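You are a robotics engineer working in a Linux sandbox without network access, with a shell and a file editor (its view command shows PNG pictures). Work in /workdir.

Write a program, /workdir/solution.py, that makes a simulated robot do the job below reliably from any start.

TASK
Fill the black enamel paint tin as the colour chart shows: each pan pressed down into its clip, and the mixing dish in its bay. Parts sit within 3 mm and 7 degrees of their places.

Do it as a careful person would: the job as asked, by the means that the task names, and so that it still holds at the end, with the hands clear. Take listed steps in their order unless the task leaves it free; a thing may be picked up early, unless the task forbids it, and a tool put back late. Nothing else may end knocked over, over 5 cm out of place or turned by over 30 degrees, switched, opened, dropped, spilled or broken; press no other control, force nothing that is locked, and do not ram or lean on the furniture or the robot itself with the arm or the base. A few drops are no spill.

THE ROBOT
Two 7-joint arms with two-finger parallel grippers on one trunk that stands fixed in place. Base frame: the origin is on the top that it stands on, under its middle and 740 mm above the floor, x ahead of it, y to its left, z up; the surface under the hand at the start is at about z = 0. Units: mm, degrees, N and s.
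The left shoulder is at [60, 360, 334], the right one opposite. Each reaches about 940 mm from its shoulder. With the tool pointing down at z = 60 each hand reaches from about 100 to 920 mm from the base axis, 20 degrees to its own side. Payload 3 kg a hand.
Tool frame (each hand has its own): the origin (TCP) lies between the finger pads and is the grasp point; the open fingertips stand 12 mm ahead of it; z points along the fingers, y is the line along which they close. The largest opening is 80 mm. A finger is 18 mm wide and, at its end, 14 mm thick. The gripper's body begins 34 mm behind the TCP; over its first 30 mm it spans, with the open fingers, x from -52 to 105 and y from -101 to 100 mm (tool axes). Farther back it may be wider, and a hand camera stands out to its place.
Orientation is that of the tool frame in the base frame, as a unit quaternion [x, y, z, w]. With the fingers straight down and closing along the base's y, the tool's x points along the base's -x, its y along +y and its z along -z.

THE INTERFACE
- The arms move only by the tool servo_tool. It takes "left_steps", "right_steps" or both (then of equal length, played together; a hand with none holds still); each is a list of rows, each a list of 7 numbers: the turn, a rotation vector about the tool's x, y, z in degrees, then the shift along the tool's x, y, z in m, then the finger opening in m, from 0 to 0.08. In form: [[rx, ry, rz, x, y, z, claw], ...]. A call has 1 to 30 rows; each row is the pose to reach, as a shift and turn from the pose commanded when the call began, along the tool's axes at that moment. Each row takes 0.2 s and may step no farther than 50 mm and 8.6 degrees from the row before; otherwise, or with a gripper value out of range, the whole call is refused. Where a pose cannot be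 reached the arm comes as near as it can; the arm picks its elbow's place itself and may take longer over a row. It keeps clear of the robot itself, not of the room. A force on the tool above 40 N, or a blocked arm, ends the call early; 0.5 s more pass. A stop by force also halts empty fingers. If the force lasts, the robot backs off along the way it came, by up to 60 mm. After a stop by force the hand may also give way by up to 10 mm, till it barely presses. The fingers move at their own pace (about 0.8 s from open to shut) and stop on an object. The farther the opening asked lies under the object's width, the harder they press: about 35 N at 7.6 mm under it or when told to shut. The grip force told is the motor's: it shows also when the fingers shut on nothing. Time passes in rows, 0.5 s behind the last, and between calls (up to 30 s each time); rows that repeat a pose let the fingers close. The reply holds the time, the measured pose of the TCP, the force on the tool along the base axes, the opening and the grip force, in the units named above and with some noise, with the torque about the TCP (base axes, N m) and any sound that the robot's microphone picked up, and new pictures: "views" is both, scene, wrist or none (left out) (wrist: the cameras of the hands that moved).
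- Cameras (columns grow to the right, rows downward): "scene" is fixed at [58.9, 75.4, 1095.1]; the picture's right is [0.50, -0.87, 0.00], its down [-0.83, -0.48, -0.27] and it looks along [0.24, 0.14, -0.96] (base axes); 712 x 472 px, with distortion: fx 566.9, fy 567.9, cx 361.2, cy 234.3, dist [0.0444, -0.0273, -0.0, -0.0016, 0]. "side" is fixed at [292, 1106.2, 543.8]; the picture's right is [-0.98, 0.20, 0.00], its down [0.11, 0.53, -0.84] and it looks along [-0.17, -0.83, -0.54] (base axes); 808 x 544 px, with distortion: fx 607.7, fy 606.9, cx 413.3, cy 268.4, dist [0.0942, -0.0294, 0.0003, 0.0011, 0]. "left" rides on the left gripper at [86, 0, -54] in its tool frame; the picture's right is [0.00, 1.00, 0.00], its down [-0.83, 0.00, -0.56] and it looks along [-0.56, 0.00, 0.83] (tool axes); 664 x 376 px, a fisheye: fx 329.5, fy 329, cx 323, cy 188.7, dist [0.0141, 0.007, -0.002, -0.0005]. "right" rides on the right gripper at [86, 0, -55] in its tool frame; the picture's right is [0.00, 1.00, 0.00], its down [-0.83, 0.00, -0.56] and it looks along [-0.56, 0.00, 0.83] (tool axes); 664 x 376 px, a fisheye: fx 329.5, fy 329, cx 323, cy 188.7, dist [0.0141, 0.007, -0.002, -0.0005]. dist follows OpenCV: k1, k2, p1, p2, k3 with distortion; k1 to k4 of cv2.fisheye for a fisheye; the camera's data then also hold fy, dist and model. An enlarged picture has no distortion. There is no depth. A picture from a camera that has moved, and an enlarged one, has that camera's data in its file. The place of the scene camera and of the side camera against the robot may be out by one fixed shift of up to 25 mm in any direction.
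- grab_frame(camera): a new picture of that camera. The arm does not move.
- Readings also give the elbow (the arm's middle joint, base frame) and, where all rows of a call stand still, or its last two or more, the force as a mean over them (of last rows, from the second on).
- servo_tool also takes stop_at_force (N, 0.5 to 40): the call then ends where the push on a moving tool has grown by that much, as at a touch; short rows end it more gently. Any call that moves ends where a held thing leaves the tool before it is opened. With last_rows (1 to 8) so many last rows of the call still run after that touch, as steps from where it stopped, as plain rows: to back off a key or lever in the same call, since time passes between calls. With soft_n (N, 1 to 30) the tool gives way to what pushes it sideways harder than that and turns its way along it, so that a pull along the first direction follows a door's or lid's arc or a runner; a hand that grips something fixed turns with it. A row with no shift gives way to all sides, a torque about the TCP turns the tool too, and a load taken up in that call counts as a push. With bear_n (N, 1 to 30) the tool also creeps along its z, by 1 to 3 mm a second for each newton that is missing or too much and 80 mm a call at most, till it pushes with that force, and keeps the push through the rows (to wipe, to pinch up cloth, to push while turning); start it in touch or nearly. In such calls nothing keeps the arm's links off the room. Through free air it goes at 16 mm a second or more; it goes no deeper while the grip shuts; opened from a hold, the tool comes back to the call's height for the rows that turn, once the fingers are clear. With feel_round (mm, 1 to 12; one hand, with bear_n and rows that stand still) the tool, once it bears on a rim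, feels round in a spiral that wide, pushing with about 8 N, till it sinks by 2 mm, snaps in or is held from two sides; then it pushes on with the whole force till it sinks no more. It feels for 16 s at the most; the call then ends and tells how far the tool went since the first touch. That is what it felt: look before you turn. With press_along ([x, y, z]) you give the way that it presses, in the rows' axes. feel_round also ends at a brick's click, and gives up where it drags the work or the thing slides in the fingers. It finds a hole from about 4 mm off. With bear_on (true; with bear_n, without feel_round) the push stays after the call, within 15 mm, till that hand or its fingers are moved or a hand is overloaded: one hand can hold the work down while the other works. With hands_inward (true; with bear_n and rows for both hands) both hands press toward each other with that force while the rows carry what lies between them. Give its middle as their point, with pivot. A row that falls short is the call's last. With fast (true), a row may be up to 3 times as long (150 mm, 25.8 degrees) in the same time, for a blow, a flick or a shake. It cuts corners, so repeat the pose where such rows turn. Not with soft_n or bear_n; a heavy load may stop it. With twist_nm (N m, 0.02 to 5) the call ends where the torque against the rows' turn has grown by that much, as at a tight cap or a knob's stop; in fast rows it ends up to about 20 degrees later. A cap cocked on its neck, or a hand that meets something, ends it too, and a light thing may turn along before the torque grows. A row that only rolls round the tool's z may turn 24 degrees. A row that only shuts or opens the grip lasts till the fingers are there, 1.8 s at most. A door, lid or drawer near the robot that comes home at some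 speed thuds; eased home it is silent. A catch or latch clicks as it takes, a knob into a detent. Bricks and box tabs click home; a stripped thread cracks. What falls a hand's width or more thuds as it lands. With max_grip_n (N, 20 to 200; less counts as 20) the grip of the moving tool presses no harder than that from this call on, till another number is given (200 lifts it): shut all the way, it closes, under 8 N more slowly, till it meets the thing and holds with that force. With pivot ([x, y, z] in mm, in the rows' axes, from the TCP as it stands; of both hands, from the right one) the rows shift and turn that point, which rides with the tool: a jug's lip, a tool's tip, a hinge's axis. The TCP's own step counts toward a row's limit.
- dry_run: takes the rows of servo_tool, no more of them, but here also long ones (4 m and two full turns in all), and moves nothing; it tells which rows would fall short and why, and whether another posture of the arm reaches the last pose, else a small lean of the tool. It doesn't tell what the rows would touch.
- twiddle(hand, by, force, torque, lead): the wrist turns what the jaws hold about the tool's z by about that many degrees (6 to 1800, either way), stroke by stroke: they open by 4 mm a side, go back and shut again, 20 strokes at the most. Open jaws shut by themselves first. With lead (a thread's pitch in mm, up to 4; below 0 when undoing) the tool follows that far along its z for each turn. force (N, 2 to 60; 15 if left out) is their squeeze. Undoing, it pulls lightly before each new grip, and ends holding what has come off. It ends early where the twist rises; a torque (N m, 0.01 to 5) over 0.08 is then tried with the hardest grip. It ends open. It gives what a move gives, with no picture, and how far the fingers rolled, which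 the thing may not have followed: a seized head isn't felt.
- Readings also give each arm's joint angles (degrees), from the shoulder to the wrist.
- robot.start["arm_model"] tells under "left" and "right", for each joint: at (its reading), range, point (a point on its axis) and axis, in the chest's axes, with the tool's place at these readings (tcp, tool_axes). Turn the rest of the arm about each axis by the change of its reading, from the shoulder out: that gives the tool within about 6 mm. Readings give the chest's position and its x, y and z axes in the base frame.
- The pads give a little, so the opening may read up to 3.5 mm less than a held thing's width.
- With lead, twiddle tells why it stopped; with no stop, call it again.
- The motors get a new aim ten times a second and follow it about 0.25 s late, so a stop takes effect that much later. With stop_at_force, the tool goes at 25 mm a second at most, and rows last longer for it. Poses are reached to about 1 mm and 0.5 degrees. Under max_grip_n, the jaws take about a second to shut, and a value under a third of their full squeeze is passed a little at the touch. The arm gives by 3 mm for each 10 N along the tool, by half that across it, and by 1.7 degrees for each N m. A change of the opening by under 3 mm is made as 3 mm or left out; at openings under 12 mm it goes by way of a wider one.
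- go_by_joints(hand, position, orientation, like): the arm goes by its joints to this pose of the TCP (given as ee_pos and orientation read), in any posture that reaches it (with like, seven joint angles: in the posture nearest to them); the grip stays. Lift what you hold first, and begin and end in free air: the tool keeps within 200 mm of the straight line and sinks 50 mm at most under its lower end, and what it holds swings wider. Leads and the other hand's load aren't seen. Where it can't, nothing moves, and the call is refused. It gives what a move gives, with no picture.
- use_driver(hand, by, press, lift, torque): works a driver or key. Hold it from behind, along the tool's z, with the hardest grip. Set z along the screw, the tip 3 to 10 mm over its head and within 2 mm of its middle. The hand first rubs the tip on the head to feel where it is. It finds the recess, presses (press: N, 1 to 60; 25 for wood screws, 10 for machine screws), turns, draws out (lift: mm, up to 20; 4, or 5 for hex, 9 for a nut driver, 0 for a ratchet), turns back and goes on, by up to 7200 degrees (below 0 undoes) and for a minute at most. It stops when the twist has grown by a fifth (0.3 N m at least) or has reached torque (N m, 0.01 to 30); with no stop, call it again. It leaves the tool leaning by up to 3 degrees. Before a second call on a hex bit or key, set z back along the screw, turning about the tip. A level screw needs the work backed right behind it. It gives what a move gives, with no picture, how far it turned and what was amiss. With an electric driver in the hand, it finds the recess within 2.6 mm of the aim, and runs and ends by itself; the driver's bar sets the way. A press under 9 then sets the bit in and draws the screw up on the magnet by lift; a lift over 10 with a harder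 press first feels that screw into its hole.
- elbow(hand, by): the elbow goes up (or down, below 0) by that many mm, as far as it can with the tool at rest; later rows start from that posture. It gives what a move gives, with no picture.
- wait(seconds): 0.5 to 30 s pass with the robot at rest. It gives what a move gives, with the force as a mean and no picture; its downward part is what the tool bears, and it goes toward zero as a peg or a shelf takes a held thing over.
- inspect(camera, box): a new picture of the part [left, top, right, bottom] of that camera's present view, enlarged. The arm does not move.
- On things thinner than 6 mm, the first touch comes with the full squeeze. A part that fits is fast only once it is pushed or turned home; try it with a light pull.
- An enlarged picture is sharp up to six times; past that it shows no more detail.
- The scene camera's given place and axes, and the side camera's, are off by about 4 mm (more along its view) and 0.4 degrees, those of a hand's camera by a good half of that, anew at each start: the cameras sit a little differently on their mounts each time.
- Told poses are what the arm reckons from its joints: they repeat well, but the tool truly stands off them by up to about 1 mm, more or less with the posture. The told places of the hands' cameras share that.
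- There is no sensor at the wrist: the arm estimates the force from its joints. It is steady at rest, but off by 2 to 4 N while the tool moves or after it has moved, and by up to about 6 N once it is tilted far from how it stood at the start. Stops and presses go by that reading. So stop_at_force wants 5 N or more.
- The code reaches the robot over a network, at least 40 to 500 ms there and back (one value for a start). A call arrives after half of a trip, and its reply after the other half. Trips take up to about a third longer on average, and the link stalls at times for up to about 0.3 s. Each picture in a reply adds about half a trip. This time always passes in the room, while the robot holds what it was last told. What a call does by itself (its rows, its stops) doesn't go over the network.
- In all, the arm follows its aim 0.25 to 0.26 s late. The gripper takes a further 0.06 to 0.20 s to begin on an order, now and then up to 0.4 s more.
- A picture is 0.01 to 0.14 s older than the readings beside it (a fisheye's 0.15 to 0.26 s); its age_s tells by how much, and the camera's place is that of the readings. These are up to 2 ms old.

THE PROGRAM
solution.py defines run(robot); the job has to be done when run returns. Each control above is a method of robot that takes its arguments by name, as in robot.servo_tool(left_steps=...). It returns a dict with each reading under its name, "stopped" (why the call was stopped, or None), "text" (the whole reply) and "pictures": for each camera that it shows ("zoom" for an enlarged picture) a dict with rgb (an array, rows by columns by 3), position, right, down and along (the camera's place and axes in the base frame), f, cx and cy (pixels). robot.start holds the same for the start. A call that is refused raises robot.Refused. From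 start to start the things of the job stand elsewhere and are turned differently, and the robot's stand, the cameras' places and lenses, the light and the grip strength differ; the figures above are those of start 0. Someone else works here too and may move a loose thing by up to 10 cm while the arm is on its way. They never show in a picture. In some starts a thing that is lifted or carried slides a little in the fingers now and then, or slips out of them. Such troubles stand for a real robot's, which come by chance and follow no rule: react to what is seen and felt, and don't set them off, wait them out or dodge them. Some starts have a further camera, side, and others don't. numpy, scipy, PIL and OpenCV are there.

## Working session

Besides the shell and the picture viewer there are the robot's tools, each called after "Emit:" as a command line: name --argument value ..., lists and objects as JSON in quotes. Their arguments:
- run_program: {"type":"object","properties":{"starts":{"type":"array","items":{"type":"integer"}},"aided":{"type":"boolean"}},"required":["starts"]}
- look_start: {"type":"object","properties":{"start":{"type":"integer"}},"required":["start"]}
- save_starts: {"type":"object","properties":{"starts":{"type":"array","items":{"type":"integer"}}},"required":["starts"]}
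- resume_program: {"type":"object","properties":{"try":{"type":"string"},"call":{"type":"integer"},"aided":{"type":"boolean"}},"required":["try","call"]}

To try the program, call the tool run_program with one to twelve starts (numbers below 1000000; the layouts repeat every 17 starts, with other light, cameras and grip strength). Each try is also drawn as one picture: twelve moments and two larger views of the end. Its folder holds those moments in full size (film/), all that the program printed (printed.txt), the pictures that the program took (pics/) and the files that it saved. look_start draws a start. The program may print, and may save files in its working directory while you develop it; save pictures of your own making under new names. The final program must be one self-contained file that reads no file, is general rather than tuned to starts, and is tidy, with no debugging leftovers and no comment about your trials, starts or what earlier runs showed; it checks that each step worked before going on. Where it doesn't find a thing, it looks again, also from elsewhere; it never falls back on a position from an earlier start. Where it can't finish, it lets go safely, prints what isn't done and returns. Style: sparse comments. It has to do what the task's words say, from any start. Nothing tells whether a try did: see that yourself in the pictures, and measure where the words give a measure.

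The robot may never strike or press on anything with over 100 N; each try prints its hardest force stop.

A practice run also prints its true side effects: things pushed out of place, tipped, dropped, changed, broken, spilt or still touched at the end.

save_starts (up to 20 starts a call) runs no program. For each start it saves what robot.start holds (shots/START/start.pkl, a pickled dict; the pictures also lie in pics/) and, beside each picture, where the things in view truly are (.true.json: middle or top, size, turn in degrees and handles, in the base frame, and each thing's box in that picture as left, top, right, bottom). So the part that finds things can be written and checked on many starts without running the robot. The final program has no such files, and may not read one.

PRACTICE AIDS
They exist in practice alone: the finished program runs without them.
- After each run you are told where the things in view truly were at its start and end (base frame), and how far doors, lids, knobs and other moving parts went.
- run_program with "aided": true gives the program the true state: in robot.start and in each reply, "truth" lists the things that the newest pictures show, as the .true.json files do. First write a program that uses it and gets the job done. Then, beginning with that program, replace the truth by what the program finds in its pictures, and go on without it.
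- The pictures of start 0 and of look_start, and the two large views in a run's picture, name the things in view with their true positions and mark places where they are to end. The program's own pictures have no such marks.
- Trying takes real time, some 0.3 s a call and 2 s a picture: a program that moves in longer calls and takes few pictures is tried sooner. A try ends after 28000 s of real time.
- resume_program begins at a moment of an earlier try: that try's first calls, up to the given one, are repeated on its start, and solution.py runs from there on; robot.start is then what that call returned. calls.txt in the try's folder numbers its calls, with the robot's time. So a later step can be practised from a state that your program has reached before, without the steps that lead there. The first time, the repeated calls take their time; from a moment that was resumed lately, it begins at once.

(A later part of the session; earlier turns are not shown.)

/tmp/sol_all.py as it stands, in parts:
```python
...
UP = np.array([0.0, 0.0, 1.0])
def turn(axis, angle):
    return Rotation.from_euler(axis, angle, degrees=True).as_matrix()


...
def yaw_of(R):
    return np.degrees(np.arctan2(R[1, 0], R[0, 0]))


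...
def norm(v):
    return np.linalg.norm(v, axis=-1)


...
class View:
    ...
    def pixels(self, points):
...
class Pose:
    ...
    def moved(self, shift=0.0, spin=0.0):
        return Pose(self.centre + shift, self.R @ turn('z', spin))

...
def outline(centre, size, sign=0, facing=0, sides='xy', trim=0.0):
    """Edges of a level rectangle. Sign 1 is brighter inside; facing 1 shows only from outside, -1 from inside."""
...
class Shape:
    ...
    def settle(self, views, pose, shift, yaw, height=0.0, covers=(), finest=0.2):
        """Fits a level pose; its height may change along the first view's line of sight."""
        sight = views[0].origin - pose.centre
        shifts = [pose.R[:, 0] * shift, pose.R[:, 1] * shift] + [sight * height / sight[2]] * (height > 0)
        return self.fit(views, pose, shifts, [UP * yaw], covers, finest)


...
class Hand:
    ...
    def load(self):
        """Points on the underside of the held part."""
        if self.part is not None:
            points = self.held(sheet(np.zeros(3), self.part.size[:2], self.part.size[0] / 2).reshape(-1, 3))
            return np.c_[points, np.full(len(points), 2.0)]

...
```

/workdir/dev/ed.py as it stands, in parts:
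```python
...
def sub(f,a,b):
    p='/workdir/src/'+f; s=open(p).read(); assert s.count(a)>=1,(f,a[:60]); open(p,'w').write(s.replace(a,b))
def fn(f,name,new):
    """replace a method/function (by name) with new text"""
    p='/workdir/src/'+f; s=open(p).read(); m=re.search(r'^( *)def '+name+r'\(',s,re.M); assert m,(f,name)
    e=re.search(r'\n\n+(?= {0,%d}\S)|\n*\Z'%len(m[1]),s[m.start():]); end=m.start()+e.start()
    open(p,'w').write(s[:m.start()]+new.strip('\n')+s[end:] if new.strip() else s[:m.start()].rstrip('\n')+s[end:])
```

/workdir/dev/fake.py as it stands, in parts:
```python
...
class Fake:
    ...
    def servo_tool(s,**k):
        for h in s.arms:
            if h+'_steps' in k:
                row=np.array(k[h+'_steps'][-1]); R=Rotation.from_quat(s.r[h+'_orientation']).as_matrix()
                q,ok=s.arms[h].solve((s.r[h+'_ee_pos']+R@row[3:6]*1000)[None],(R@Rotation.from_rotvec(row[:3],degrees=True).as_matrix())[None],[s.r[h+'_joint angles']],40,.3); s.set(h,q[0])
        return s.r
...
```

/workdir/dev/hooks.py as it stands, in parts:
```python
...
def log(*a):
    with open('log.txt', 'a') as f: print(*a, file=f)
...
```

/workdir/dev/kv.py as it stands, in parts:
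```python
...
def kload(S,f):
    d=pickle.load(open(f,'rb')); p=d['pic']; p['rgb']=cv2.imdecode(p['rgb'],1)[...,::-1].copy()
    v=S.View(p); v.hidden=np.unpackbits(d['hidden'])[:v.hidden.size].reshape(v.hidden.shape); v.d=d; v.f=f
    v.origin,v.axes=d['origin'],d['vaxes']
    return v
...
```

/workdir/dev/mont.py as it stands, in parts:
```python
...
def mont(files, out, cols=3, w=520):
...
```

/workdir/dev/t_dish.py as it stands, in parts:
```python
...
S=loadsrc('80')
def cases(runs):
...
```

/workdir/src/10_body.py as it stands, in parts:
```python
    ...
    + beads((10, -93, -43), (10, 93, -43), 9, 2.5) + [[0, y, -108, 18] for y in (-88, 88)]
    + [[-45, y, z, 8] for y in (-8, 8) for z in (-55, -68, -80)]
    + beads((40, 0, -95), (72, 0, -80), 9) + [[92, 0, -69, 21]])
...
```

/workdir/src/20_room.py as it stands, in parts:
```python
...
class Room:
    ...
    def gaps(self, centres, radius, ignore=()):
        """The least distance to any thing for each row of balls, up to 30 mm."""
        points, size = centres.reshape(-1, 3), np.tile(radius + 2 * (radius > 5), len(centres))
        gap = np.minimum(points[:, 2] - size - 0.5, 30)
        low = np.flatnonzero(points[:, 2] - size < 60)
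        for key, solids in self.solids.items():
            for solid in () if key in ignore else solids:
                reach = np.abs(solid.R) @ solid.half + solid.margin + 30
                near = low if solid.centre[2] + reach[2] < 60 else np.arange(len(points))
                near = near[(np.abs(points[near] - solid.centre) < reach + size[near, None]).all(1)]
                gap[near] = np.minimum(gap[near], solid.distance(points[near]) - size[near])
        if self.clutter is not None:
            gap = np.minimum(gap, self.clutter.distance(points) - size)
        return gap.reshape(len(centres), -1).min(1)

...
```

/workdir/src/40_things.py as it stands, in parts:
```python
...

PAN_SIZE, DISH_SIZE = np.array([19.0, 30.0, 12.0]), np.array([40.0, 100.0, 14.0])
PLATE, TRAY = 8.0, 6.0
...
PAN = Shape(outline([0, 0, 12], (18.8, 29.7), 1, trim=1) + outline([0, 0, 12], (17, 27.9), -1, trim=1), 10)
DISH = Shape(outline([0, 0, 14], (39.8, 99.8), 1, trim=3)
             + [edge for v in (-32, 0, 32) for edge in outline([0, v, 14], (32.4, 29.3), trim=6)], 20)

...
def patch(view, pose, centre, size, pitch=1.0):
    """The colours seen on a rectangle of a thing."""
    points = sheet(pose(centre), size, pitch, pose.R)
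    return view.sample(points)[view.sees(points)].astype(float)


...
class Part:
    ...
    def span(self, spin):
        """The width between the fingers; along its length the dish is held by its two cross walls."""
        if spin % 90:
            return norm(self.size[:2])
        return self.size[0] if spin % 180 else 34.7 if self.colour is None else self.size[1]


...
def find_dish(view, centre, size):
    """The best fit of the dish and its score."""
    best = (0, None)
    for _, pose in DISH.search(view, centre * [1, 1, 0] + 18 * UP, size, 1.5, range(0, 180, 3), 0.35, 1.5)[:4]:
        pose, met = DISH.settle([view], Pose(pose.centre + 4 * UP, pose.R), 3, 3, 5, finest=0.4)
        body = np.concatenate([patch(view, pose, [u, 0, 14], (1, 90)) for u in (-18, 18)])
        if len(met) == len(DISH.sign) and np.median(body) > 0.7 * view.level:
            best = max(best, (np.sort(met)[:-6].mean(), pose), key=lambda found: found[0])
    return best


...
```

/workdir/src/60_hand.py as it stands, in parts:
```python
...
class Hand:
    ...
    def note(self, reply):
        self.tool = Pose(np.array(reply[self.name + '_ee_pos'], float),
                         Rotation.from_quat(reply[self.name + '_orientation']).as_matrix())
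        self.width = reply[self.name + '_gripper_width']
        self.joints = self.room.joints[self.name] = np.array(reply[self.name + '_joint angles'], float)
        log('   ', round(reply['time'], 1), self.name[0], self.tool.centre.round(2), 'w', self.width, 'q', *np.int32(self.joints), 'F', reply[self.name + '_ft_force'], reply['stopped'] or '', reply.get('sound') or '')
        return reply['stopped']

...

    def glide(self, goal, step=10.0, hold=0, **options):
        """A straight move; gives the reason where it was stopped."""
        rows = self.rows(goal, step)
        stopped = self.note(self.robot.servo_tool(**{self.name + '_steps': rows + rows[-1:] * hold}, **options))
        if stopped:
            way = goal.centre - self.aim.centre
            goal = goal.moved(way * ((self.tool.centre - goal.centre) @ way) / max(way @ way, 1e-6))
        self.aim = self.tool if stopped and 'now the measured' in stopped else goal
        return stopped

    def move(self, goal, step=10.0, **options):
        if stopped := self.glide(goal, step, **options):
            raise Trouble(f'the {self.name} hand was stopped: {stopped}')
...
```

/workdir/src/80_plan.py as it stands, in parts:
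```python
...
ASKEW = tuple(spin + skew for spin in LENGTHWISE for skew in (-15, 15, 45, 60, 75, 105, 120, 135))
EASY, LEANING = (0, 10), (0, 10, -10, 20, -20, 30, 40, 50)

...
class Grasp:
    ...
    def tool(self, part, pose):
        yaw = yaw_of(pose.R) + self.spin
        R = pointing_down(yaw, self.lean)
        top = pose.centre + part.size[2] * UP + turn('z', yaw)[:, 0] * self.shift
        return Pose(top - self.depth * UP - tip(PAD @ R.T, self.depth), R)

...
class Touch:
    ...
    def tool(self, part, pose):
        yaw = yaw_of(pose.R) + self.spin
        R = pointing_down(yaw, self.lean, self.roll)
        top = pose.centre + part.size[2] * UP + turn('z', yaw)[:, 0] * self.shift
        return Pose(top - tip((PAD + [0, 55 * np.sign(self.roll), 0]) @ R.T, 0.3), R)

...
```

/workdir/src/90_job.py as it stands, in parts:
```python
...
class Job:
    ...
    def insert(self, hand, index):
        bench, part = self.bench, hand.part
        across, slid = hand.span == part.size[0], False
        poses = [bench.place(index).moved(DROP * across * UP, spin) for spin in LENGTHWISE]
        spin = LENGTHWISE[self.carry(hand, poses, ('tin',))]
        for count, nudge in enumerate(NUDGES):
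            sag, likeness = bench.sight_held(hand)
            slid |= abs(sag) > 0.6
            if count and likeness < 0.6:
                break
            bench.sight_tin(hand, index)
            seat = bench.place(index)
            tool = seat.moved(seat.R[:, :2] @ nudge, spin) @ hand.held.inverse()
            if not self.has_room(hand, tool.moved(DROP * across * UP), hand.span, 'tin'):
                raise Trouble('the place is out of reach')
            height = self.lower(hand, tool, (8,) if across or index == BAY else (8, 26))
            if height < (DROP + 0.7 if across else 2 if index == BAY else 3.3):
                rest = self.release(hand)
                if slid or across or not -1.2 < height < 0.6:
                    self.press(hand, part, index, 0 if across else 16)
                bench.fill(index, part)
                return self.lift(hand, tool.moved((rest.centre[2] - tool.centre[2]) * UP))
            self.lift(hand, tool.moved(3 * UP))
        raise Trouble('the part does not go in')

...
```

```bash
cd /workdir; cat dev/t_dish.py; echo ------; cat dev/t_study2.py; echo ------; cat dev/t_plan.py; echo -----; cat dev/ov.py; cat dev/fake.py
```

```text
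import sys,re; sys.path.insert(0,'/workdir/dev')
from kv import *
S=loadsrc('80')
def cases(runs):
    out=[]
    for f in sorted(sum([glob.glob(f'/workdir/runs/{r}_start*/log.txt') for r in runs],[])):
        L=open(f).read().split('\n'); on=False
        for i,l in enumerate(L):
            if l.startswith('=='): on=l.split()[2]=='16'
            if on and l.startswith('sight') and L[i-1].startswith('picture'):
                m=re.match(r'sight \[(.*?)\] \[(.*?)\] (\S+)',l); c=np.array(m[2].split(),float); c0=np.array(m[1].split(),float)
                out.append((f[:-7]+'k%03d.pkl'%int(L[i-1].split()[1]),c0,c,float(m[3]),l.split()[-1]))
    return out
if __name__=='__main__':
    ims=[]
    for f,c0,c,yaw,sc in cases(['018'])[:16]:
        v=kload(S,f); level=6.3 if c0[2]==8 else 6 if c0[2]>3.5 else 0
        top=v.slide(c+14*S.UP,level+16)
        g=S.sheet(top,(56,112),0.2,S.turn('z',yaw)); im=v.sample(g)
        im=np.clip((im.astype(float)-im.mean())*2+128,0,255).astype(np.uint8)
        for x in (-20,20,-16,16): im[::12,int((x+28)*5)]=(255,0,0)
        for y in (-50,50,-46,46,-18,18,-14,14): im[int((y+56)*5),::12]=(255,0,0)
        cv2.putText(im,f.split('start')[1][:2]+' '+sc,(2,16),0,.6,(255,255,0),2); ims.append(im[...,::-1])
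    mont(ims[:12],'/workdir/v/t.png',6,280)
------
import sys,time; sys.path.insert(0,'dev')
from kv import *
from fake import Fake
from multiprocessing import Pool
cv2.setNumThreads(1)
np.set_printoptions(suppress=True,linewidth=200)
S=loadsrc('70')
ORDER='lemon orange scarlet rose violet cobalt sky teal lime forest ochre sienna maroon grey black white dish'.split()
def survey_views(S,run):
    n=0
    for l in open(f'/workdir/runs/{run}/log.txt'):
        if l.startswith('picture'): n+=1
        if l.startswith('find tin'): break
    vs=[kload(S,f'/workdir/runs/{run}/k{k:03d}.pkl') for k in range(1,n+1)]
    pairs=[];charts=[];i=0
    while i<n:
        if i+1<n and vs[i+1].fisheye is None: pairs+=vs[i:i+2]; i+=2
        else: charts.append(vs[i]); i+=1
    calib(S,vs); return pairs,charts
def job(s):
    out=[]; S.log=lambda *a: out.append(' '.join(map(str,a))) if a[0].strip() else None
    vs,cs=survey_views(S,f'{RUN}_start{s}'); th=truth(s%17); t=time.time()
    B=S.Bench(Fake(S,s%17))
    B.chart=max([c for v in cs if (c:=S.find_chart(v))],key=lambda c:c[2])
    B.study(vs); w=B.wanted()
    err={ORDER[k]:(p.pose.centre+6*S.UP-th[ORDER[k]]['centre']).round() .tolist() for k,p in w.items() if ORDER[k] in th}
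    print(s,round(time.time()-t),out,len(w),'dish',[p.pose.centre.round() for p in B.loose if p.colour is None],{k:e for k,e in err.items() if S.norm(np.array(e))>3.5},flush=True)
    pickle.dump(dict(tin=B.tin,chart=B.chart,loose=B.loose,rims=B.clutter.rims,tops=B.clutter.tops),open(f'/tmp/bench{s}.pkl','wb'))
if __name__=='__main__':
    RUN=sys.argv[1]
    with Pool(2) as P: R=P.map(job,eval(sys.argv[2]),1)
------
import sys,time; sys.path.insert(0,'dev')
from kv import *
from fake import Fake
from multiprocessing import Pool
cv2.setNumThreads(1)
np.set_printoptions(suppress=True,linewidth=200)
S=loadsrc('80')
ORDER='lemon orange scarlet rose violet cobalt sky teal lime forest ochre sienna maroon grey black white dish'.split()
def bench(s):
    S.log=lambda *a:None
    B=S.Bench(Fake(S,s)); d=pickle.load(open(f'/tmp/bench{s}.pkl','rb'))
    B.tin,B.chart,B.loose=d['tin'],d['chart'],d['loose']; B.clutter.rims,B.clutter.tops=d['rims'],d['tops']; G=B.clutter.ground; B.clutter.tops[(G[...,0]<25)&(abs(G[...,1])<470)]=0; B.clutter.update(); B.room.clutter=B.clutter; B.refresh()
    B.area=[p.pose.centre for p in B.loose]
    return B
def job(s):
    B=bench(s); P=S.Planner(B); t=time.time(); out=[]
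    for k,p in B.wanted().items():
        def best(f):
            r=[(x[0].cost,h.name,x[0].choice) for h in B.hands.values() if (x:=f(h))]
            return min(r,key=lambda a:a[0]) if r else None
        def fm(b): return f'{b[1][0]}{b[0]:.0f}/{b[2].spin},{b[2].lean},{b[2].shift}'
        b=best(lambda h:P.direct(h,p,k,S.EASY))
        if b and b[0]<25: continue
        b=best(lambda h:P.direct(h,p,k,S.LEANING,(0,-3,3)))
        if b and b[0]<38: continue
        c=best(lambda h:P.any_picks(h,p))
        txt=f'{ORDER[k]}{p.pose.centre[:2].round()}:{b and fm(b)}'
        if c:
            st=P.staged(B.hands[c[1]],p,k,c[2],25) or P.staged(B.hands[c[1]],p,k,c[2],45); txt+=f' STAGE {fm(c)}'+('' if st else ' NOWHERE')
        if not c or c[0]>25:
            e=P.slide(list(B.hands.values()),p,100)
            txt+=f' PULL {e and (e[2][-1].centre[:2].round().tolist(),round(S.wrap(S.yaw_of(e[2][-1].R)-S.yaw_of(e[2][0].R))),e[0].name,round(e[1][0].cost),e[1][0].choice)}'
        out.append(txt)
    print(s,round(time.time()-t),'; '.join(out),flush=True)
if __name__=='__main__':
  with Pool(2) as P: R=P.map(job,eval(sys.argv[1]) if len(sys.argv)>1 else range(17),1)
-----
import sys; sys.path.insert(0,'/workdir/dev')
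from cam import *
def loadsrc(upto='99'):
    import glob
    ns={'__name__':'sol'}
    import types; m=types.ModuleType('sol'); sys.modules['sol']=m
    src=''.join(open(f).read() for f in sorted(glob.glob('/workdir/src/*.py')) if f.split('/')[-1][:2]<=upto)
    open('/tmp/sol_all.py','w').write(src)
    exec(compile(src,'/tmp/sol_all.py','exec'),m.__dict__); return m
def start(s): return pickle.load(open(f'/workdir/shots/{s}/start.pkl','rb'))
def truth(s):
    th={}
    for c in ['scene','right','left','side']:
        for t in json.load(open(f'/workdir/shots/{s}/pics/000_{c}.true.json'))['things']: th[t['name'].split()[0] if 'pan' in t['name'] else 'tin']=t
    return th
# kinematic stand-in for the robot, to try planning offline
import sys; sys.path.insert(0,'/workdir/dev')
from ov import *
from scipy.spatial.transform import Rotation
class Fake:
    class Refused(Exception): pass
    def __init__(s,S,n):
        s.start=start(n); s.S=S; s.r=dict(s.start); s.r['stopped']=None
        s.arms={h:S.Arm(h,s.start['arm_model'][h],np.array(s.start['chest position'])) for h in ('left','right')}
    def set(s,h,q):
        p,R=s.arms[h].tool(np.array(q,float)); s.r[h+'_ee_pos']=p[0]; s.r[h+'_orientation']=Rotation.from_matrix(R[0]).as_quat(); s.r[h+'_joint angles']=list(q); return s.r
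    def go_by_joints(s,hand,position,orientation,like): return s.set(hand,like)
    def servo_tool(s,**k):
        for h in s.arms:
            if h+'_steps' in k:
                row=np.array(k[h+'_steps'][-1]); R=Rotation.from_quat(s.r[h+'_orientation']).as_matrix()
                q,ok=s.arms[h].solve((s.r[h+'_ee_pos']+R@row[3:6]*1000)[None],(R@Rotation.from_rotvec(row[:3],degrees=True).as_matrix())[None],[s.r[h+'_joint angles']],40,.3); s.set(h,q[0])
        return s.r
    def grab_frame(s,camera): return s.r
    def inspect(s,camera,box): return {'pictures':{'zoom':s.r['pictures'][camera]}}
if __name__=='__main__':
    import types,time; m=types.ModuleType('sol'); sys.modules['sol']=m; exec(open('/workdir/solution.py').read(),m.__dict__)
    m.keep=lambda *a:None; m.log=lambda *a: print(*a) if a[0]!='hop' else None
    t=time.time(); m.run(Fake(m,int(sys.argv[1]))); print(time.time()-t)
```

```bash
cd /workdir; cp -r src /tmp/src_018; cat > /tmp/e1.py <<'EOF'
import sys; sys.path.insert(0,'/workdir/dev')
from ed import *
# 1 short rows
fn('60_hand.py','glide','''
    def glide(self, goal, step=10.0, hold=0, **options):
        """A straight move; gives the reason where it was stopped."""
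        rows = self.rows(goal, step)
        reply = self.robot.servo_tool(**{self.name + '_steps': rows + rows[-1:] * hold}, **options)
        if stopped := self.note(reply):
            way = goal.centre - self.aim.centre
            goal = goal.moved(way * ((self.tool.centre - goal.centre) @ way) / max(way @ way, 1e-6))
        if 'out of reach' in reply['text']: log('SHORT', (self.tool.centre - goal.centre).round(1))
        self.aim = self.tool if 'out of reach' in reply['text'] or 'now the measured' in (stopped or '') else goal
        return stopped
''')
# 2 block
sub('10_body.py','for z in (-55, -68, -80)]','for z in (-52, -66, -80)]')
sub('20_room.py','''        """The least distance to any thing for each row of balls, up to 30 mm."""
        points, size = centres.reshape(-1, 3), np.tile(radius + 2 * (radius > 5), len(centres))
        gap = np.minimum(points[:, 2] - size - 0.5, 30)
        low = np.flatnonzero(points[:, 2] - size < 60)
        for key, solids in self.solids.items():
            for solid in () if key in ignore else solids:
                reach = np.abs(solid.R) @ solid.half + solid.margin + 30
                near = low if solid.centre[2] + reach[2] < 60 else np.arange(len(points))
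''','''        """The least distance to any thing for each row of balls, up to 30 mm; the fingers ignore some things."""
        points, size = centres.reshape(-1, 3), np.tile(radius + 2 * (radius > 5), len(centres))
        gap = np.minimum(points[:, 2] - size - 0.5, 30)
        low = np.flatnonzero(points[:, 2] - size < 60)
        for key, solids in self.solids.items():
            for solid in solids:
                reach = np.abs(solid.R) @ solid.half + solid.margin + 30
                near = low if solid.centre[2] + reach[2] < 60 else np.arange(len(points))
                near = near[size[near] > 8] if key in ignore else near
''')
sub('80_plan.py','(0, 10, -10, 20, -20, 30, 40, 50)','(0, 10, -10, 20, -20, 30, 40, 45, 50)')
# 3
sub('90_job.py','not -1.2 < height < 0.6','not -1.0 < height < 0.35')
# 5 dish
sub('40_things.py','np.array([40.0, 100.0, 14.0])','np.array([40.0, 100.0, 16.0])')
sub('40_things.py','''DISH = Shape(outline([0, 0, 14], (39.8, 99.8), 1, trim=3)
             + [edge for v in (-32, 0, 32) for edge in outline([0, v, 14], (32.4, 29.3), trim=6)], 20)''','''DISH = Shape(outline([0, 0, 16], (39, 97.8), 1, trim=3)
             + [edge for v in (-31.4, 0, 31.4) for edge in outline([0, v, 16], (31.8, 27.8), trim=6)], 20)''')
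sub('40_things.py','centre * [1, 1, 0] + 18 * UP, size, 1.5','centre * [1, 1, 0] + 20 * UP, size, 1.5')
sub('40_things.py','patch(view, pose, [u, 0, 14], (1, 90))','patch(view, pose, [u, 0, 16], (1, 90))')
sub('40_things.py','34.7 if self.colour','35 if self.colour')
EOF
python3 /tmp/e1.py; cat > /tmp/td.py <<'EOF'
import sys; sys.path.insert(0,'/workdir/dev')
from t_dish import *
np.set_printoptions(suppress=True,linewidth=200)
for f,c0,c,yaw,sc in cases(['018','017','016']):
    v=kload(S,f); level=6.3 if c0[2]==8 else 6 if c0[2]>3.5 else 0
    p=S.Pose(c0.copy(),S.turn('z',yaw))
    p,_=S.DISH.settle([v],p,7,8,0,(),0.8)
    p,met=S.DISH.settle([v],p,1.5,2,7,(),0.1)
    print(f.split('/')[-2:],c0,p.centre.round(1),len(met),len(S.DISH.sign),met.mean().round(2),np.median(met).round(2),np.sort(met)[len(met)//3:].mean().round(2),sc)
EOF
python3 /tmp/td.py
```

```text
['016_start1', 'k102.pkl'] [295.3 -97.3   5.8] [294.7 -97.9   6.1] 26 26 0.75 0.78 0.83 0.68
['016_start10', 'k099.pkl'] [376.3 -19.5   5.2] [375.3 -19.7   5.5] 26 26 0.68 0.7 0.77 0.64
['016_start11', 'k113.pkl'] [ 314.9 -199.5    5.3] [ 309.1 -198.2    2.8] 26 26 0.01 0.01 0.02 0.02
['016_start11', 'k116.pkl'] [ 253.  -187.2    6.1] [ 252.2 -187.1    6.5] 26 26 0.72 0.71 0.79 0.66
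['016_start13', 'k086.pkl'] [ 376.4 -103.1    4.8] [ 374.6 -102.7    6. ] 26 26 0.71 0.73 0.79 0.62
['016_start14', 'k089.pkl'] [377.   97.8   5.3] [378.7  97.2   6.6] 26 26 0.67 0.65 0.74 0.57
['016_start15', 'k089.pkl'] [ 374.8 -119.5    5.9] [ 373.1 -119.3    6.5] 26 26 0.73 0.7 0.8 0.66
['016_start2', 'k125.pkl'] [393.5 -61.5   4.8] [392.4 -61.5   6.2] 26 26 0.7 0.71 0.78 0.65
['016_start3', 'k093.pkl'] [ 382.3 -202.8    6.4] [ 381.1 -201.5    6.4] 26 26 0.71 0.72 0.79 0.66
['016_start4', 'k105.pkl'] [ 380.7 -180.9    4.8] [ 381.6 -180.7    5.8] 26 26 0.63 0.6 0.7 0.6
['016_start5', 'k125.pkl'] [ 377.6 -103.     5.5] [ 375.7 -102.5    7.2] 26 26 0.67 0.68 0.73 0.6
['016_start8', 'k092.pkl'] [495.7 -51.2  -0.5] [493.5 -52.9   0.9] 26 26 0.68 0.7 0.73 0.65
['018_start17', 'k106.pkl'] [374.9 -25.6   4.8] [373.2 -27.6   6.3] 26 26 0.51 0.54 0.65 0.68
['018_start17', 'k108.pkl'] [280.   10.6   6. ] [278.6   9.8   6.3] 26 26 0.71 0.73 0.79 0.65
['018_start19', 'k113.pkl'] [392.9 -61.9   6. ] [391.9 -61.7   7.1] 26 26 0.7 0.71 0.78 0.65
['018_start19', 'k119.pkl'] [273.8  61.8   8. ] [275.2  59.3   5.5] 26 26 0.57 0.57 0.64 0.56
['018_start19', 'k121.pkl'] [140.6  70.1   0. ] [139.7  70.    0.2] 26 26 0.61 0.6 0.67 0.38
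['018_start19', 'k124.pkl'] [137.7  69.3   1.4] [137.3  69.9   0.2] 26 26 0.66 0.69 0.73 0.61
['018_start21', 'k114.pkl'] [ 379.6 -180.4    5.8] [ 379.6 -180.2    7.1] 26 26 0.65 0.64 0.72 0.53
['018_start21', 'k117.pkl'] [ 380.4 -180.6    6. ] [ 382.4 -181.6    6.5] 26 26 0.65 0.59 0.72 0.61
['018_start22', 'k106.pkl'] [ 377.7 -101.2    4.9] [ 375.8 -101.3    6.5] 26 26 0.71 0.74 0.79 0.67
['018_start22', 'k109.pkl'] [ 376.  -103.1    6.5] [ 378.4 -103.2    7.2] 26 26 0.68 0.71 0.77 0.59
['018_start23', 'k105.pkl'] [356.3 -37.9   5.2] [356.2 -40.2   6.4] 26 26 0.68 0.64 0.76 0.63
['018_start24', 'k105.pkl'] [ 272.5 -384.9    1.9] [ 272.6 -384.8   -1.6] 26 26 0.41 0.42 0.52 0.51
['018_start24', 'k108.pkl'] [ 273.3 -383.6    0.4] [ 272.9 -384.5   -1.7] 26 26 0.47 0.42 0.57 0.53
['018_start24', 'k111.pkl'] [ 273.1 -383.7   -0.6] [ 272.5 -385.3    0.8] 26 26 0.7 0.8 0.78 0.67
['018_start24', 'k113.pkl'] [ 300.1 -190.2    6. ] [ 300.6 -188.6    6.4] 26 26 0.69 0.68 0.76 0.65
['018_start25', 'k113.pkl'] [494.7 -51.8   1.4] [493.9 -52.8   0.6] 26 26 0.64 0.65 0.69 0.56
['018_start26', 'k114.pkl'] [ 256.5 -184.4    0.7] [ 255.6 -184.4    0.5] 26 26 0.66 0.69 0.74 0.46
['018_start26', 'k117.pkl'] [ 255.6 -185.1    1.4] [ 255.1 -182.9    0.3] 26 26 0.45 0.49 0.55 0.53
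['018_start26', 'k120.pkl'] [ 255.7 -185.7    1.2] [ 256.4 -186.3    1.2] 18 26 0.64 0.68 0.73 0.64
['018_start29', 'k116.pkl'] [376.9  -3.3   4.8] [376.   -2.3   7.1] 26 26 0.69 0.69 0.76 0.63
['018_start31', 'k110.pkl'] [377.3  98.4   4.9] [374.9  98.3   6.6] 26 26 0.7 0.7 0.77 0.62
['018_start33', 'k108.pkl'] [ 360.7 -102.4    5.2] [ 363.4 -101.9    6.6] 26 26 0.65 0.7 0.74 0.59
['018_start45', 'k111.pkl'] [ 315.3 -196.3    4.9] [ 316.5 -195.5    7.8] 26 26 0.68 0.64 0.74 0.59
['018_start45', 'k118.pkl'] [ 300.3 -190.4    6. ] [ 302.9 -187.7    7.3] 26 26 0.67 0.67 0.76 0.56
```

```bash
cd /workdir; cat > /tmp/td2.py <<'EOF'
import sys; sys.path.insert(0,'/workdir/dev')
from t_dish import *
np.set_printoptions(suppress=True,linewidth=200)
ims=[]
for f,c0,c,yaw,sc in cases(['018']):
    if not any(k in f for k in ('17/k106','24/k105','24/k108','26/k117','19/k119','21/k117')): continue
    v=kload(S,f)
    p=S.Pose(c0.copy(),S.turn('z',yaw))
    p,_=S.DISH.settle([v],p,7,8,0,(),0.8)
    p,met=S.DISH.settle([v],p,1.5,2,7,(),0.1)
    im=v.rgb.copy(); D=S.DISH
    for m,s in zip(D.middle,D.span):
        a,b=v.pixels(p([m-s/2*.8,m+s/2*.8])).round().astype(int); cv2.line(im,tuple(map(int,a)),tuple(map(int,b)),(255,0,0),1)
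    ims.append(im[...,::-1]); print(f,met.round(1))
mont(ims,'/workdir/v/t.png',3,560)
EOF
python3 /tmp/td2.py
```

```text
/workdir/runs/018_start17/k106.pkl [0.8 0.7 0.  0.  0.  0.8 0.8 0.3 0.2 0.1 0.6 0.5 0.9 0.7 0.5 0.5 0.7 0.4 0.4 0.6 0.8 0.5 0.5 0.6 0.6 0.6]
/workdir/runs/018_start19/k119.pkl [0.6 0.5 0.5 0.5 0.4 0.6 0.8 0.2 0.7 0.3 0.8 0.7 0.7 0.7 0.6 0.4 0.6 0.7 0.7 0.5 0.4 0.4 0.5 0.6 0.6 0.5]
/workdir/runs/018_start21/k117.pkl [0.6 0.6 0.6 0.5 0.6 0.8 0.8 0.8 0.8 0.8 0.8 0.8 0.9 0.8 0.7 0.6 0.6 0.6 0.7 0.6 0.4 0.2 0.6 0.6 0.6 0.5]
/workdir/runs/018_start24/k105.pkl [0.2 0.2 0.2 0.2 0.2 0.6 0.4 0.5 0.6 0.6 0.2 0.2 0.4 0.4 0.7 0.5 0.5 0.2 0.6 0.5 0.5 0.4 0.7 0.7 0.1 0.3]
/workdir/runs/018_start24/k108.pkl [0.2 0.3 0.3 0.3 0.3 0.7 0.7 0.8 0.8 0.8 0.2 0.2 0.4 0.4 0.7 0.5 0.7 0.3 0.7 0.6 0.3 0.3 0.7 0.7 0.2 0.1]
/workdir/runs/018_start26/k117.pkl [0.4 0.5 0.4 0.5 0.6 0.5 0.5 0.5 0.4 0.4 0.6 0.6 0.5 0.6 0.6 0.  0.6 0.5 0.5 0.  0.4 0.1 0.6 0.  0.7 0.6]
```

View /workdir/v/t.png

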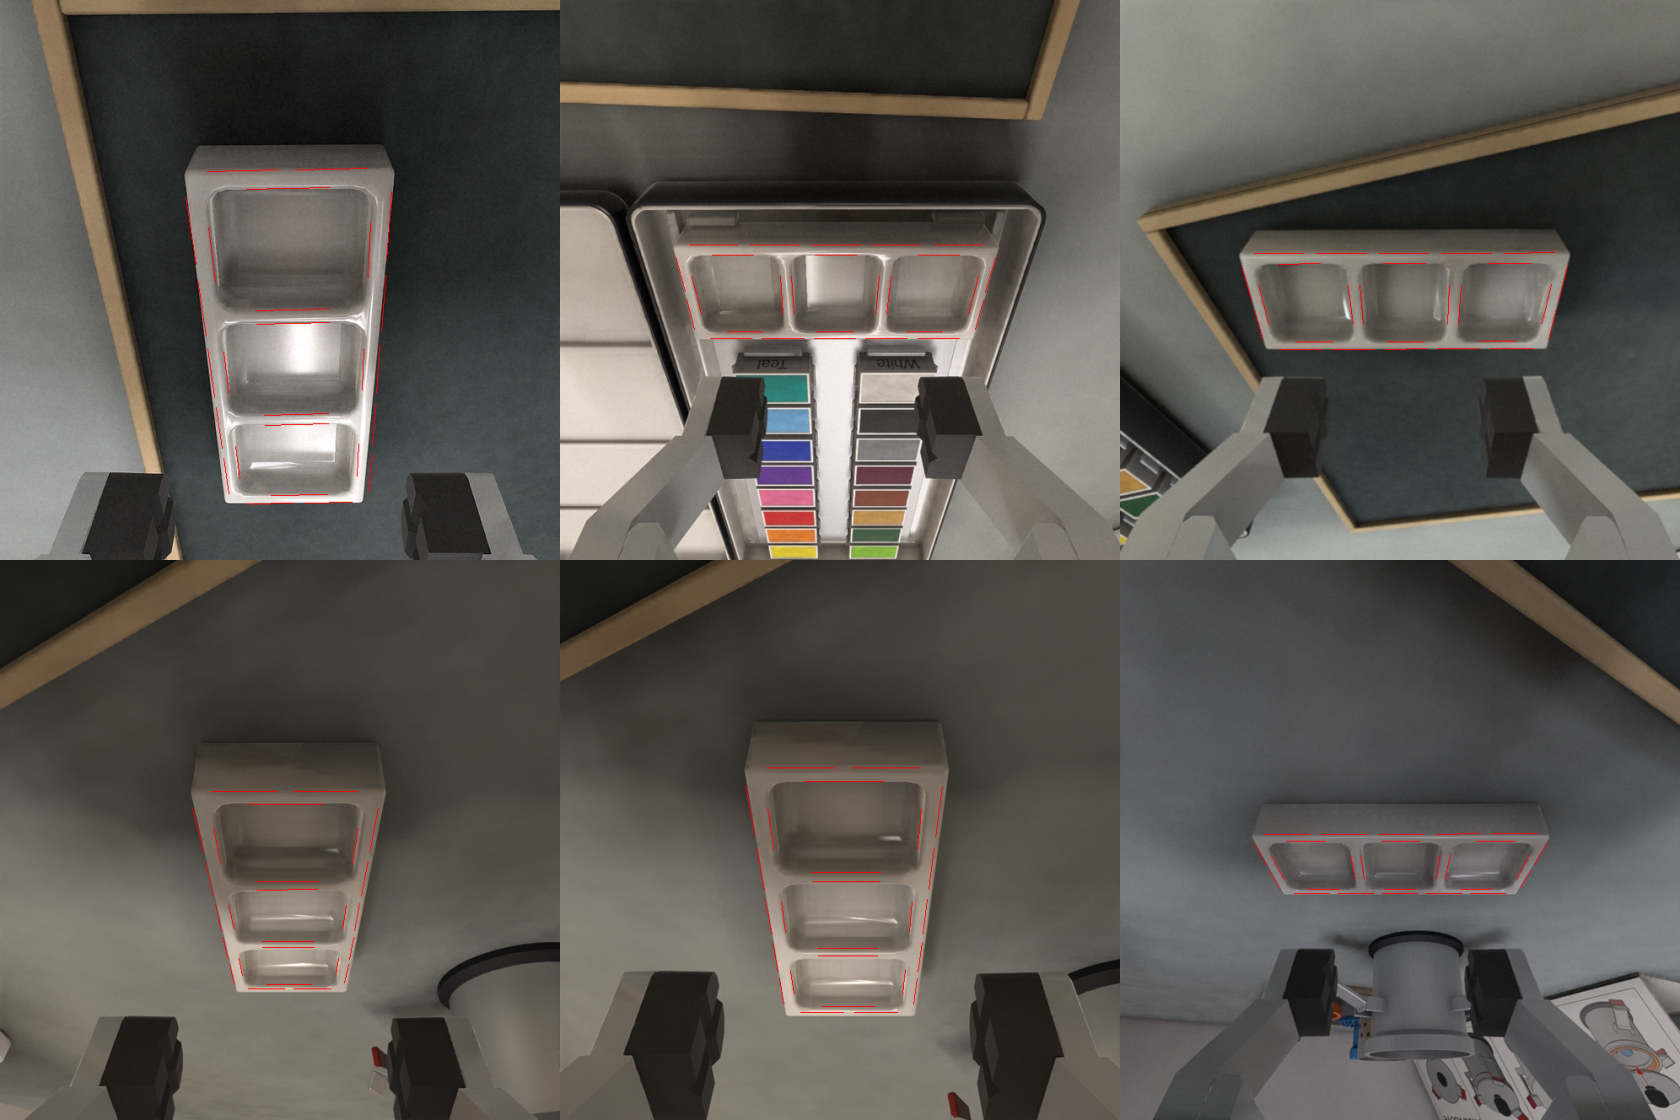

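```bash
cd /workdir; cat > /tmp/td3.py <<'EOF'
import sys; sys.path.insert(0,'/workdir/dev')
from t_dish import *
np.set_printoptions(suppress=True,linewidth=200)
def mk(sign,w=39,l=97.8,ww=31.8,wl=27.8,p=31.4): return S.Shape(S.outline([0,0,16],(w,l),sign,trim=3)+[e for v in (-p,0,p) for e in S.outline([0,v,16],(ww,wl),trim=6)],20)
C=[(f,kload(S,f),c0,yaw) for f,c0,c,yaw,sc in cases(['018','016']) if float(sc)>0.1]
rng=np.random.default_rng(0)
jit=rng.uniform(-2,2,(len(C),3))
def run(D,mode):
    out=[]
    for (f,v,c0,yaw),j in zip(C,jit):
        p=S.Pose(c0+[j[0],j[1],0],S.turn('z',yaw+j[2]))
        if mode==0:
            p,_=D.settle([v],p,7,8,0,(),0.8); p,met=D.settle([v],p,1.5,2,7,(),0.1)
        elif mode==1:
            p,_=D.settle([v],p,7,4,0,(),0.8); p,met=D.settle([v],p,1.5,2,7,(),0.1)
        elif mode==2:
            p,_=D.settle([v],p,7,8,0,(),3);p,_=D.settle([v],p,3,3,5,(),0.8); p,met=D.settle([v],p,1.5,2,4,(),0.1)
        out.append(met.mean())
    return np.array(out)
for sign in (1,0):
  for mode in (0,1,2):
    o=run(mk(sign),mode); print(sign,mode,o.mean().round(3),np.sort(o)[:8].round(2))
for kw in (dict(w=39.4),dict(w=38.6),dict(l=98.4),dict(l=97.2),dict(ww=31.2),dict(ww=32.4),dict(wl=27.2),dict(wl=28.4),dict(p=31.1),dict(p=31.7)):
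    o=run(mk(0,**kw),2); print(kw,o.mean().round(3))
EOF
python3 /tmp/td3.py
```

```text
1 0 0.659 [0.41 0.46 0.47 0.57 0.61 0.64 0.64 0.64]
1 1 0.658 [0.41 0.46 0.47 0.57 0.61 0.64 0.64 0.64]
1 2 0.673 [0.57 0.57 0.59 0.61 0.61 0.64 0.64 0.65]
0 0 0.661 [0.43 0.46 0.52 0.6  0.61 0.64 0.64 0.64]
0 1 0.661 [0.44 0.46 0.52 0.6  0.61 0.64 0.64 0.64]
0 2 0.673 [0.57 0.59 0.6  0.61 0.61 0.64 0.64 0.65]
{'w': 39.4} 0.663
{'w': 38.6} 0.668
{'l': 98.4} 0.662
{'l': 97.2} 0.674
{'ww': 31.2} 0.663
{'ww': 32.4} 0.645
{'wl': 27.2} 0.653
{'wl': 28.4} 0.669
{'p': 31.1} 0.661
{'p': 31.7} 0.665
```

```bash
cd /workdir; cat > /tmp/td4.py <<'EOF'
import sys; sys.path.insert(0,'/workdir/dev')
from t_dish import *
import time
np.set_printoptions(suppress=True,linewidth=200)
def pcases(runs):
    out=[]
    for f in sorted(sum([glob.glob(f'/workdir/runs/{r}_start*/log.txt') for r in runs],[])):
        L=open(f).read().split('\n'); on=False
        for i,l in enumerate(L):
            if l.startswith('=='): on=l.split()[2]!='16'
            if on and l.startswith('sight') and L[i-1].startswith('picture'):
                m=re.match(r'sight \[(.*?)\] \[(.*?)\] (\S+)',l); c=np.array(m[2].split(),float); c0=np.array(m[1].split(),float)
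                out.append((f[:-7]+'k%03d.pkl'%int(L[i-1].split()[1]),c0,c,float(m[3]),l.split()[-1]))
    return out
C=[(f,kload(S,f),c0,yaw,sc) for f,c0,c,yaw,sc in pcases(['018'])]
rng=np.random.default_rng(0)
jit=rng.uniform(-2,2,(len(C),3)); D=S.PAN
res={}
for mode in (0,2):
    t=time.time(); out=[]
    for (f,v,c0,yaw,sc),j in zip(C,jit):
        p=S.Pose(c0+[j[0],j[1],0],S.turn('z',yaw+j[2]))
        if mode==0:
            p,_=D.settle([v],p,7,8,0,(),0.8); p,met=D.settle([v],p,1.5,2,7,(),0.1)
        else:
            p,_=D.settle([v],p,7,8,0,(),3);p,_=D.settle([v],p,3,3,5,(),0.8); p,met=D.settle([v],p,1.5,2,4,(),0.1)
        out.append([met.mean(),*p.centre,S.yaw_of(p.R),float(sc)])
    res[mode]=np.array(out); print(mode,time.time()-t,len(out),res[mode][:,0].mean().round(3),np.sort(res[mode][:,0])[:20].round(2))
d=res[2]-res[0]
for k in np.flatnonzero((S.norm(d[:,1:4])>1)&(res[0][:,5]>0.5)): print(C[k][0][-20:],res[0][k].round(2),res[2][k].round(2))
EOF
python3 /tmp/td4.py
```

```text
0 9.726991653442383 233 0.809 [0.03 0.63 0.64 0.65 0.66 0.68 0.68 0.68 0.69 0.7  0.71 0.71 0.72 0.72 0.72 0.73 0.73 0.73 0.73 0.73]
2 12.959931135177612 233 0.809 [0.04 0.63 0.64 0.65 0.66 0.68 0.69 0.69 0.69 0.7  0.71 0.71 0.72 0.72 0.72 0.72 0.73 0.73 0.73 0.73]
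```

```bash
cd /workdir; cat > /tmp/drift.py <<'EOF'
import pickle,glob,numpy as np,re
np.set_printoptions(suppress=True,linewidth=200)
for run in ('018_start17','018_start24','018_start33'):
    L=open(f'/workdir/runs/{run}/log.txt').read().split('\n'); out={}
    for i,l in enumerate(L):
        if l.startswith('picture') and 'zoom' in l:
            d=pickle.load(open(f'/workdir/runs/{run}/k%03d.pkl'%int(l.split()[1]),'rb'))
            loc=(np.array(d['pic']['position'])-d['place'])@d['axes']
            kind=L[i+1].split()[0] if L[i+1][:1].isalpha() else 'grasp/other'
            out.setdefault((d['hand'],kind),[]).append(loc)
    for k,v in sorted(out.items()):
        v=np.array(v); ref=np.median(np.concatenate([x for kk,x in out.items() if kk[0]==k[0]]),0); e=np.linalg.norm(v-ref,axis=1)
        print(run,k,len(v),np.percentile(e,[50,90,100]).round(2))
EOF
python3 /tmp/drift.py
```

```text
018_start17 ('left', 'find') 1 [0.63 0.63 0.63]
018_start17 ('left', 'grasp/other') 17 [0.26 0.86 1.17]
018_start17 ('left', 'held') 9 [0.34 0.54 0.57]
018_start17 ('left', 'lens') 1 [0.29 0.29 0.29]
018_start17 ('left', 'sight') 11 [0.32 0.51 0.74]
018_start17 ('left', 'tin') 9 [0.37 0.69 0.95]
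018_start17 ('right', 'find') 1 [1.16 1.16 1.16]
018_start17 ('right', 'grasp/other') 17 [0.49 1.08 1.2 ]
018_start17 ('right', 'held') 8 [0.26 0.57 0.65]
018_start17 ('right', 'lens') 1 [0.34 0.34 0.34]
018_start17 ('right', 'sight') 9 [0.35 0.77 0.9 ]
018_start17 ('right', 'tin') 8 [0.31 0.65 0.68]
018_start24 ('left', 'find') 3 [0.47 0.52 0.54]
018_start24 ('left', 'grasp/other') 22 [0.23 0.67 0.82]
018_start24 ('left', 'held') 12 [0.32 0.45 0.76]
018_start24 ('left', 'lens') 1 [0.64 0.64 0.64]
018_start24 ('left', 'sight') 17 [0.28 0.47 0.9 ]
018_start24 ('left', 'tin') 12 [0.39 0.58 0.76]
018_start24 ('right', 'grasp/other') 13 [0.26 0.62 1.04]
018_start24 ('right', 'held') 5 [0.45 0.61 0.66]
018_start24 ('right', 'lens') 1 [0.35 0.35 0.35]
018_start24 ('right', 'sight') 5 [0.33 0.97 1.06]
018_start24 ('right', 'tin') 5 [0.51 0.58 0.6 ]
018_start33 ('left', 'find') 2 [0.43 0.52 0.54]
018_start33 ('left', 'grasp/other') 22 [0.3  0.57 0.81]
018_start33 ('left', 'held') 14 [0.35 0.57 0.6 ]
018_start33 ('left', 'lens') 1 [0.72 0.72 0.72]
018_start33 ('left', 'sight') 16 [0.44 0.66 0.8 ]
018_start33 ('left', 'tin') 14 [0.44 0.62 0.77]
018_start33 ('right', 'grasp/other') 12 [0.22 0.25 0.63]
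018_start33 ('right', 'held') 3 [0.17 0.25 0.26]
018_start33 ('right', 'lens') 1 [0.71 0.71 0.71]
018_start33 ('right', 'sight') 4 [0.31 0.45 0.48]
018_start33 ('right', 'tin') 3 [0.3  0.35 0.37]
```

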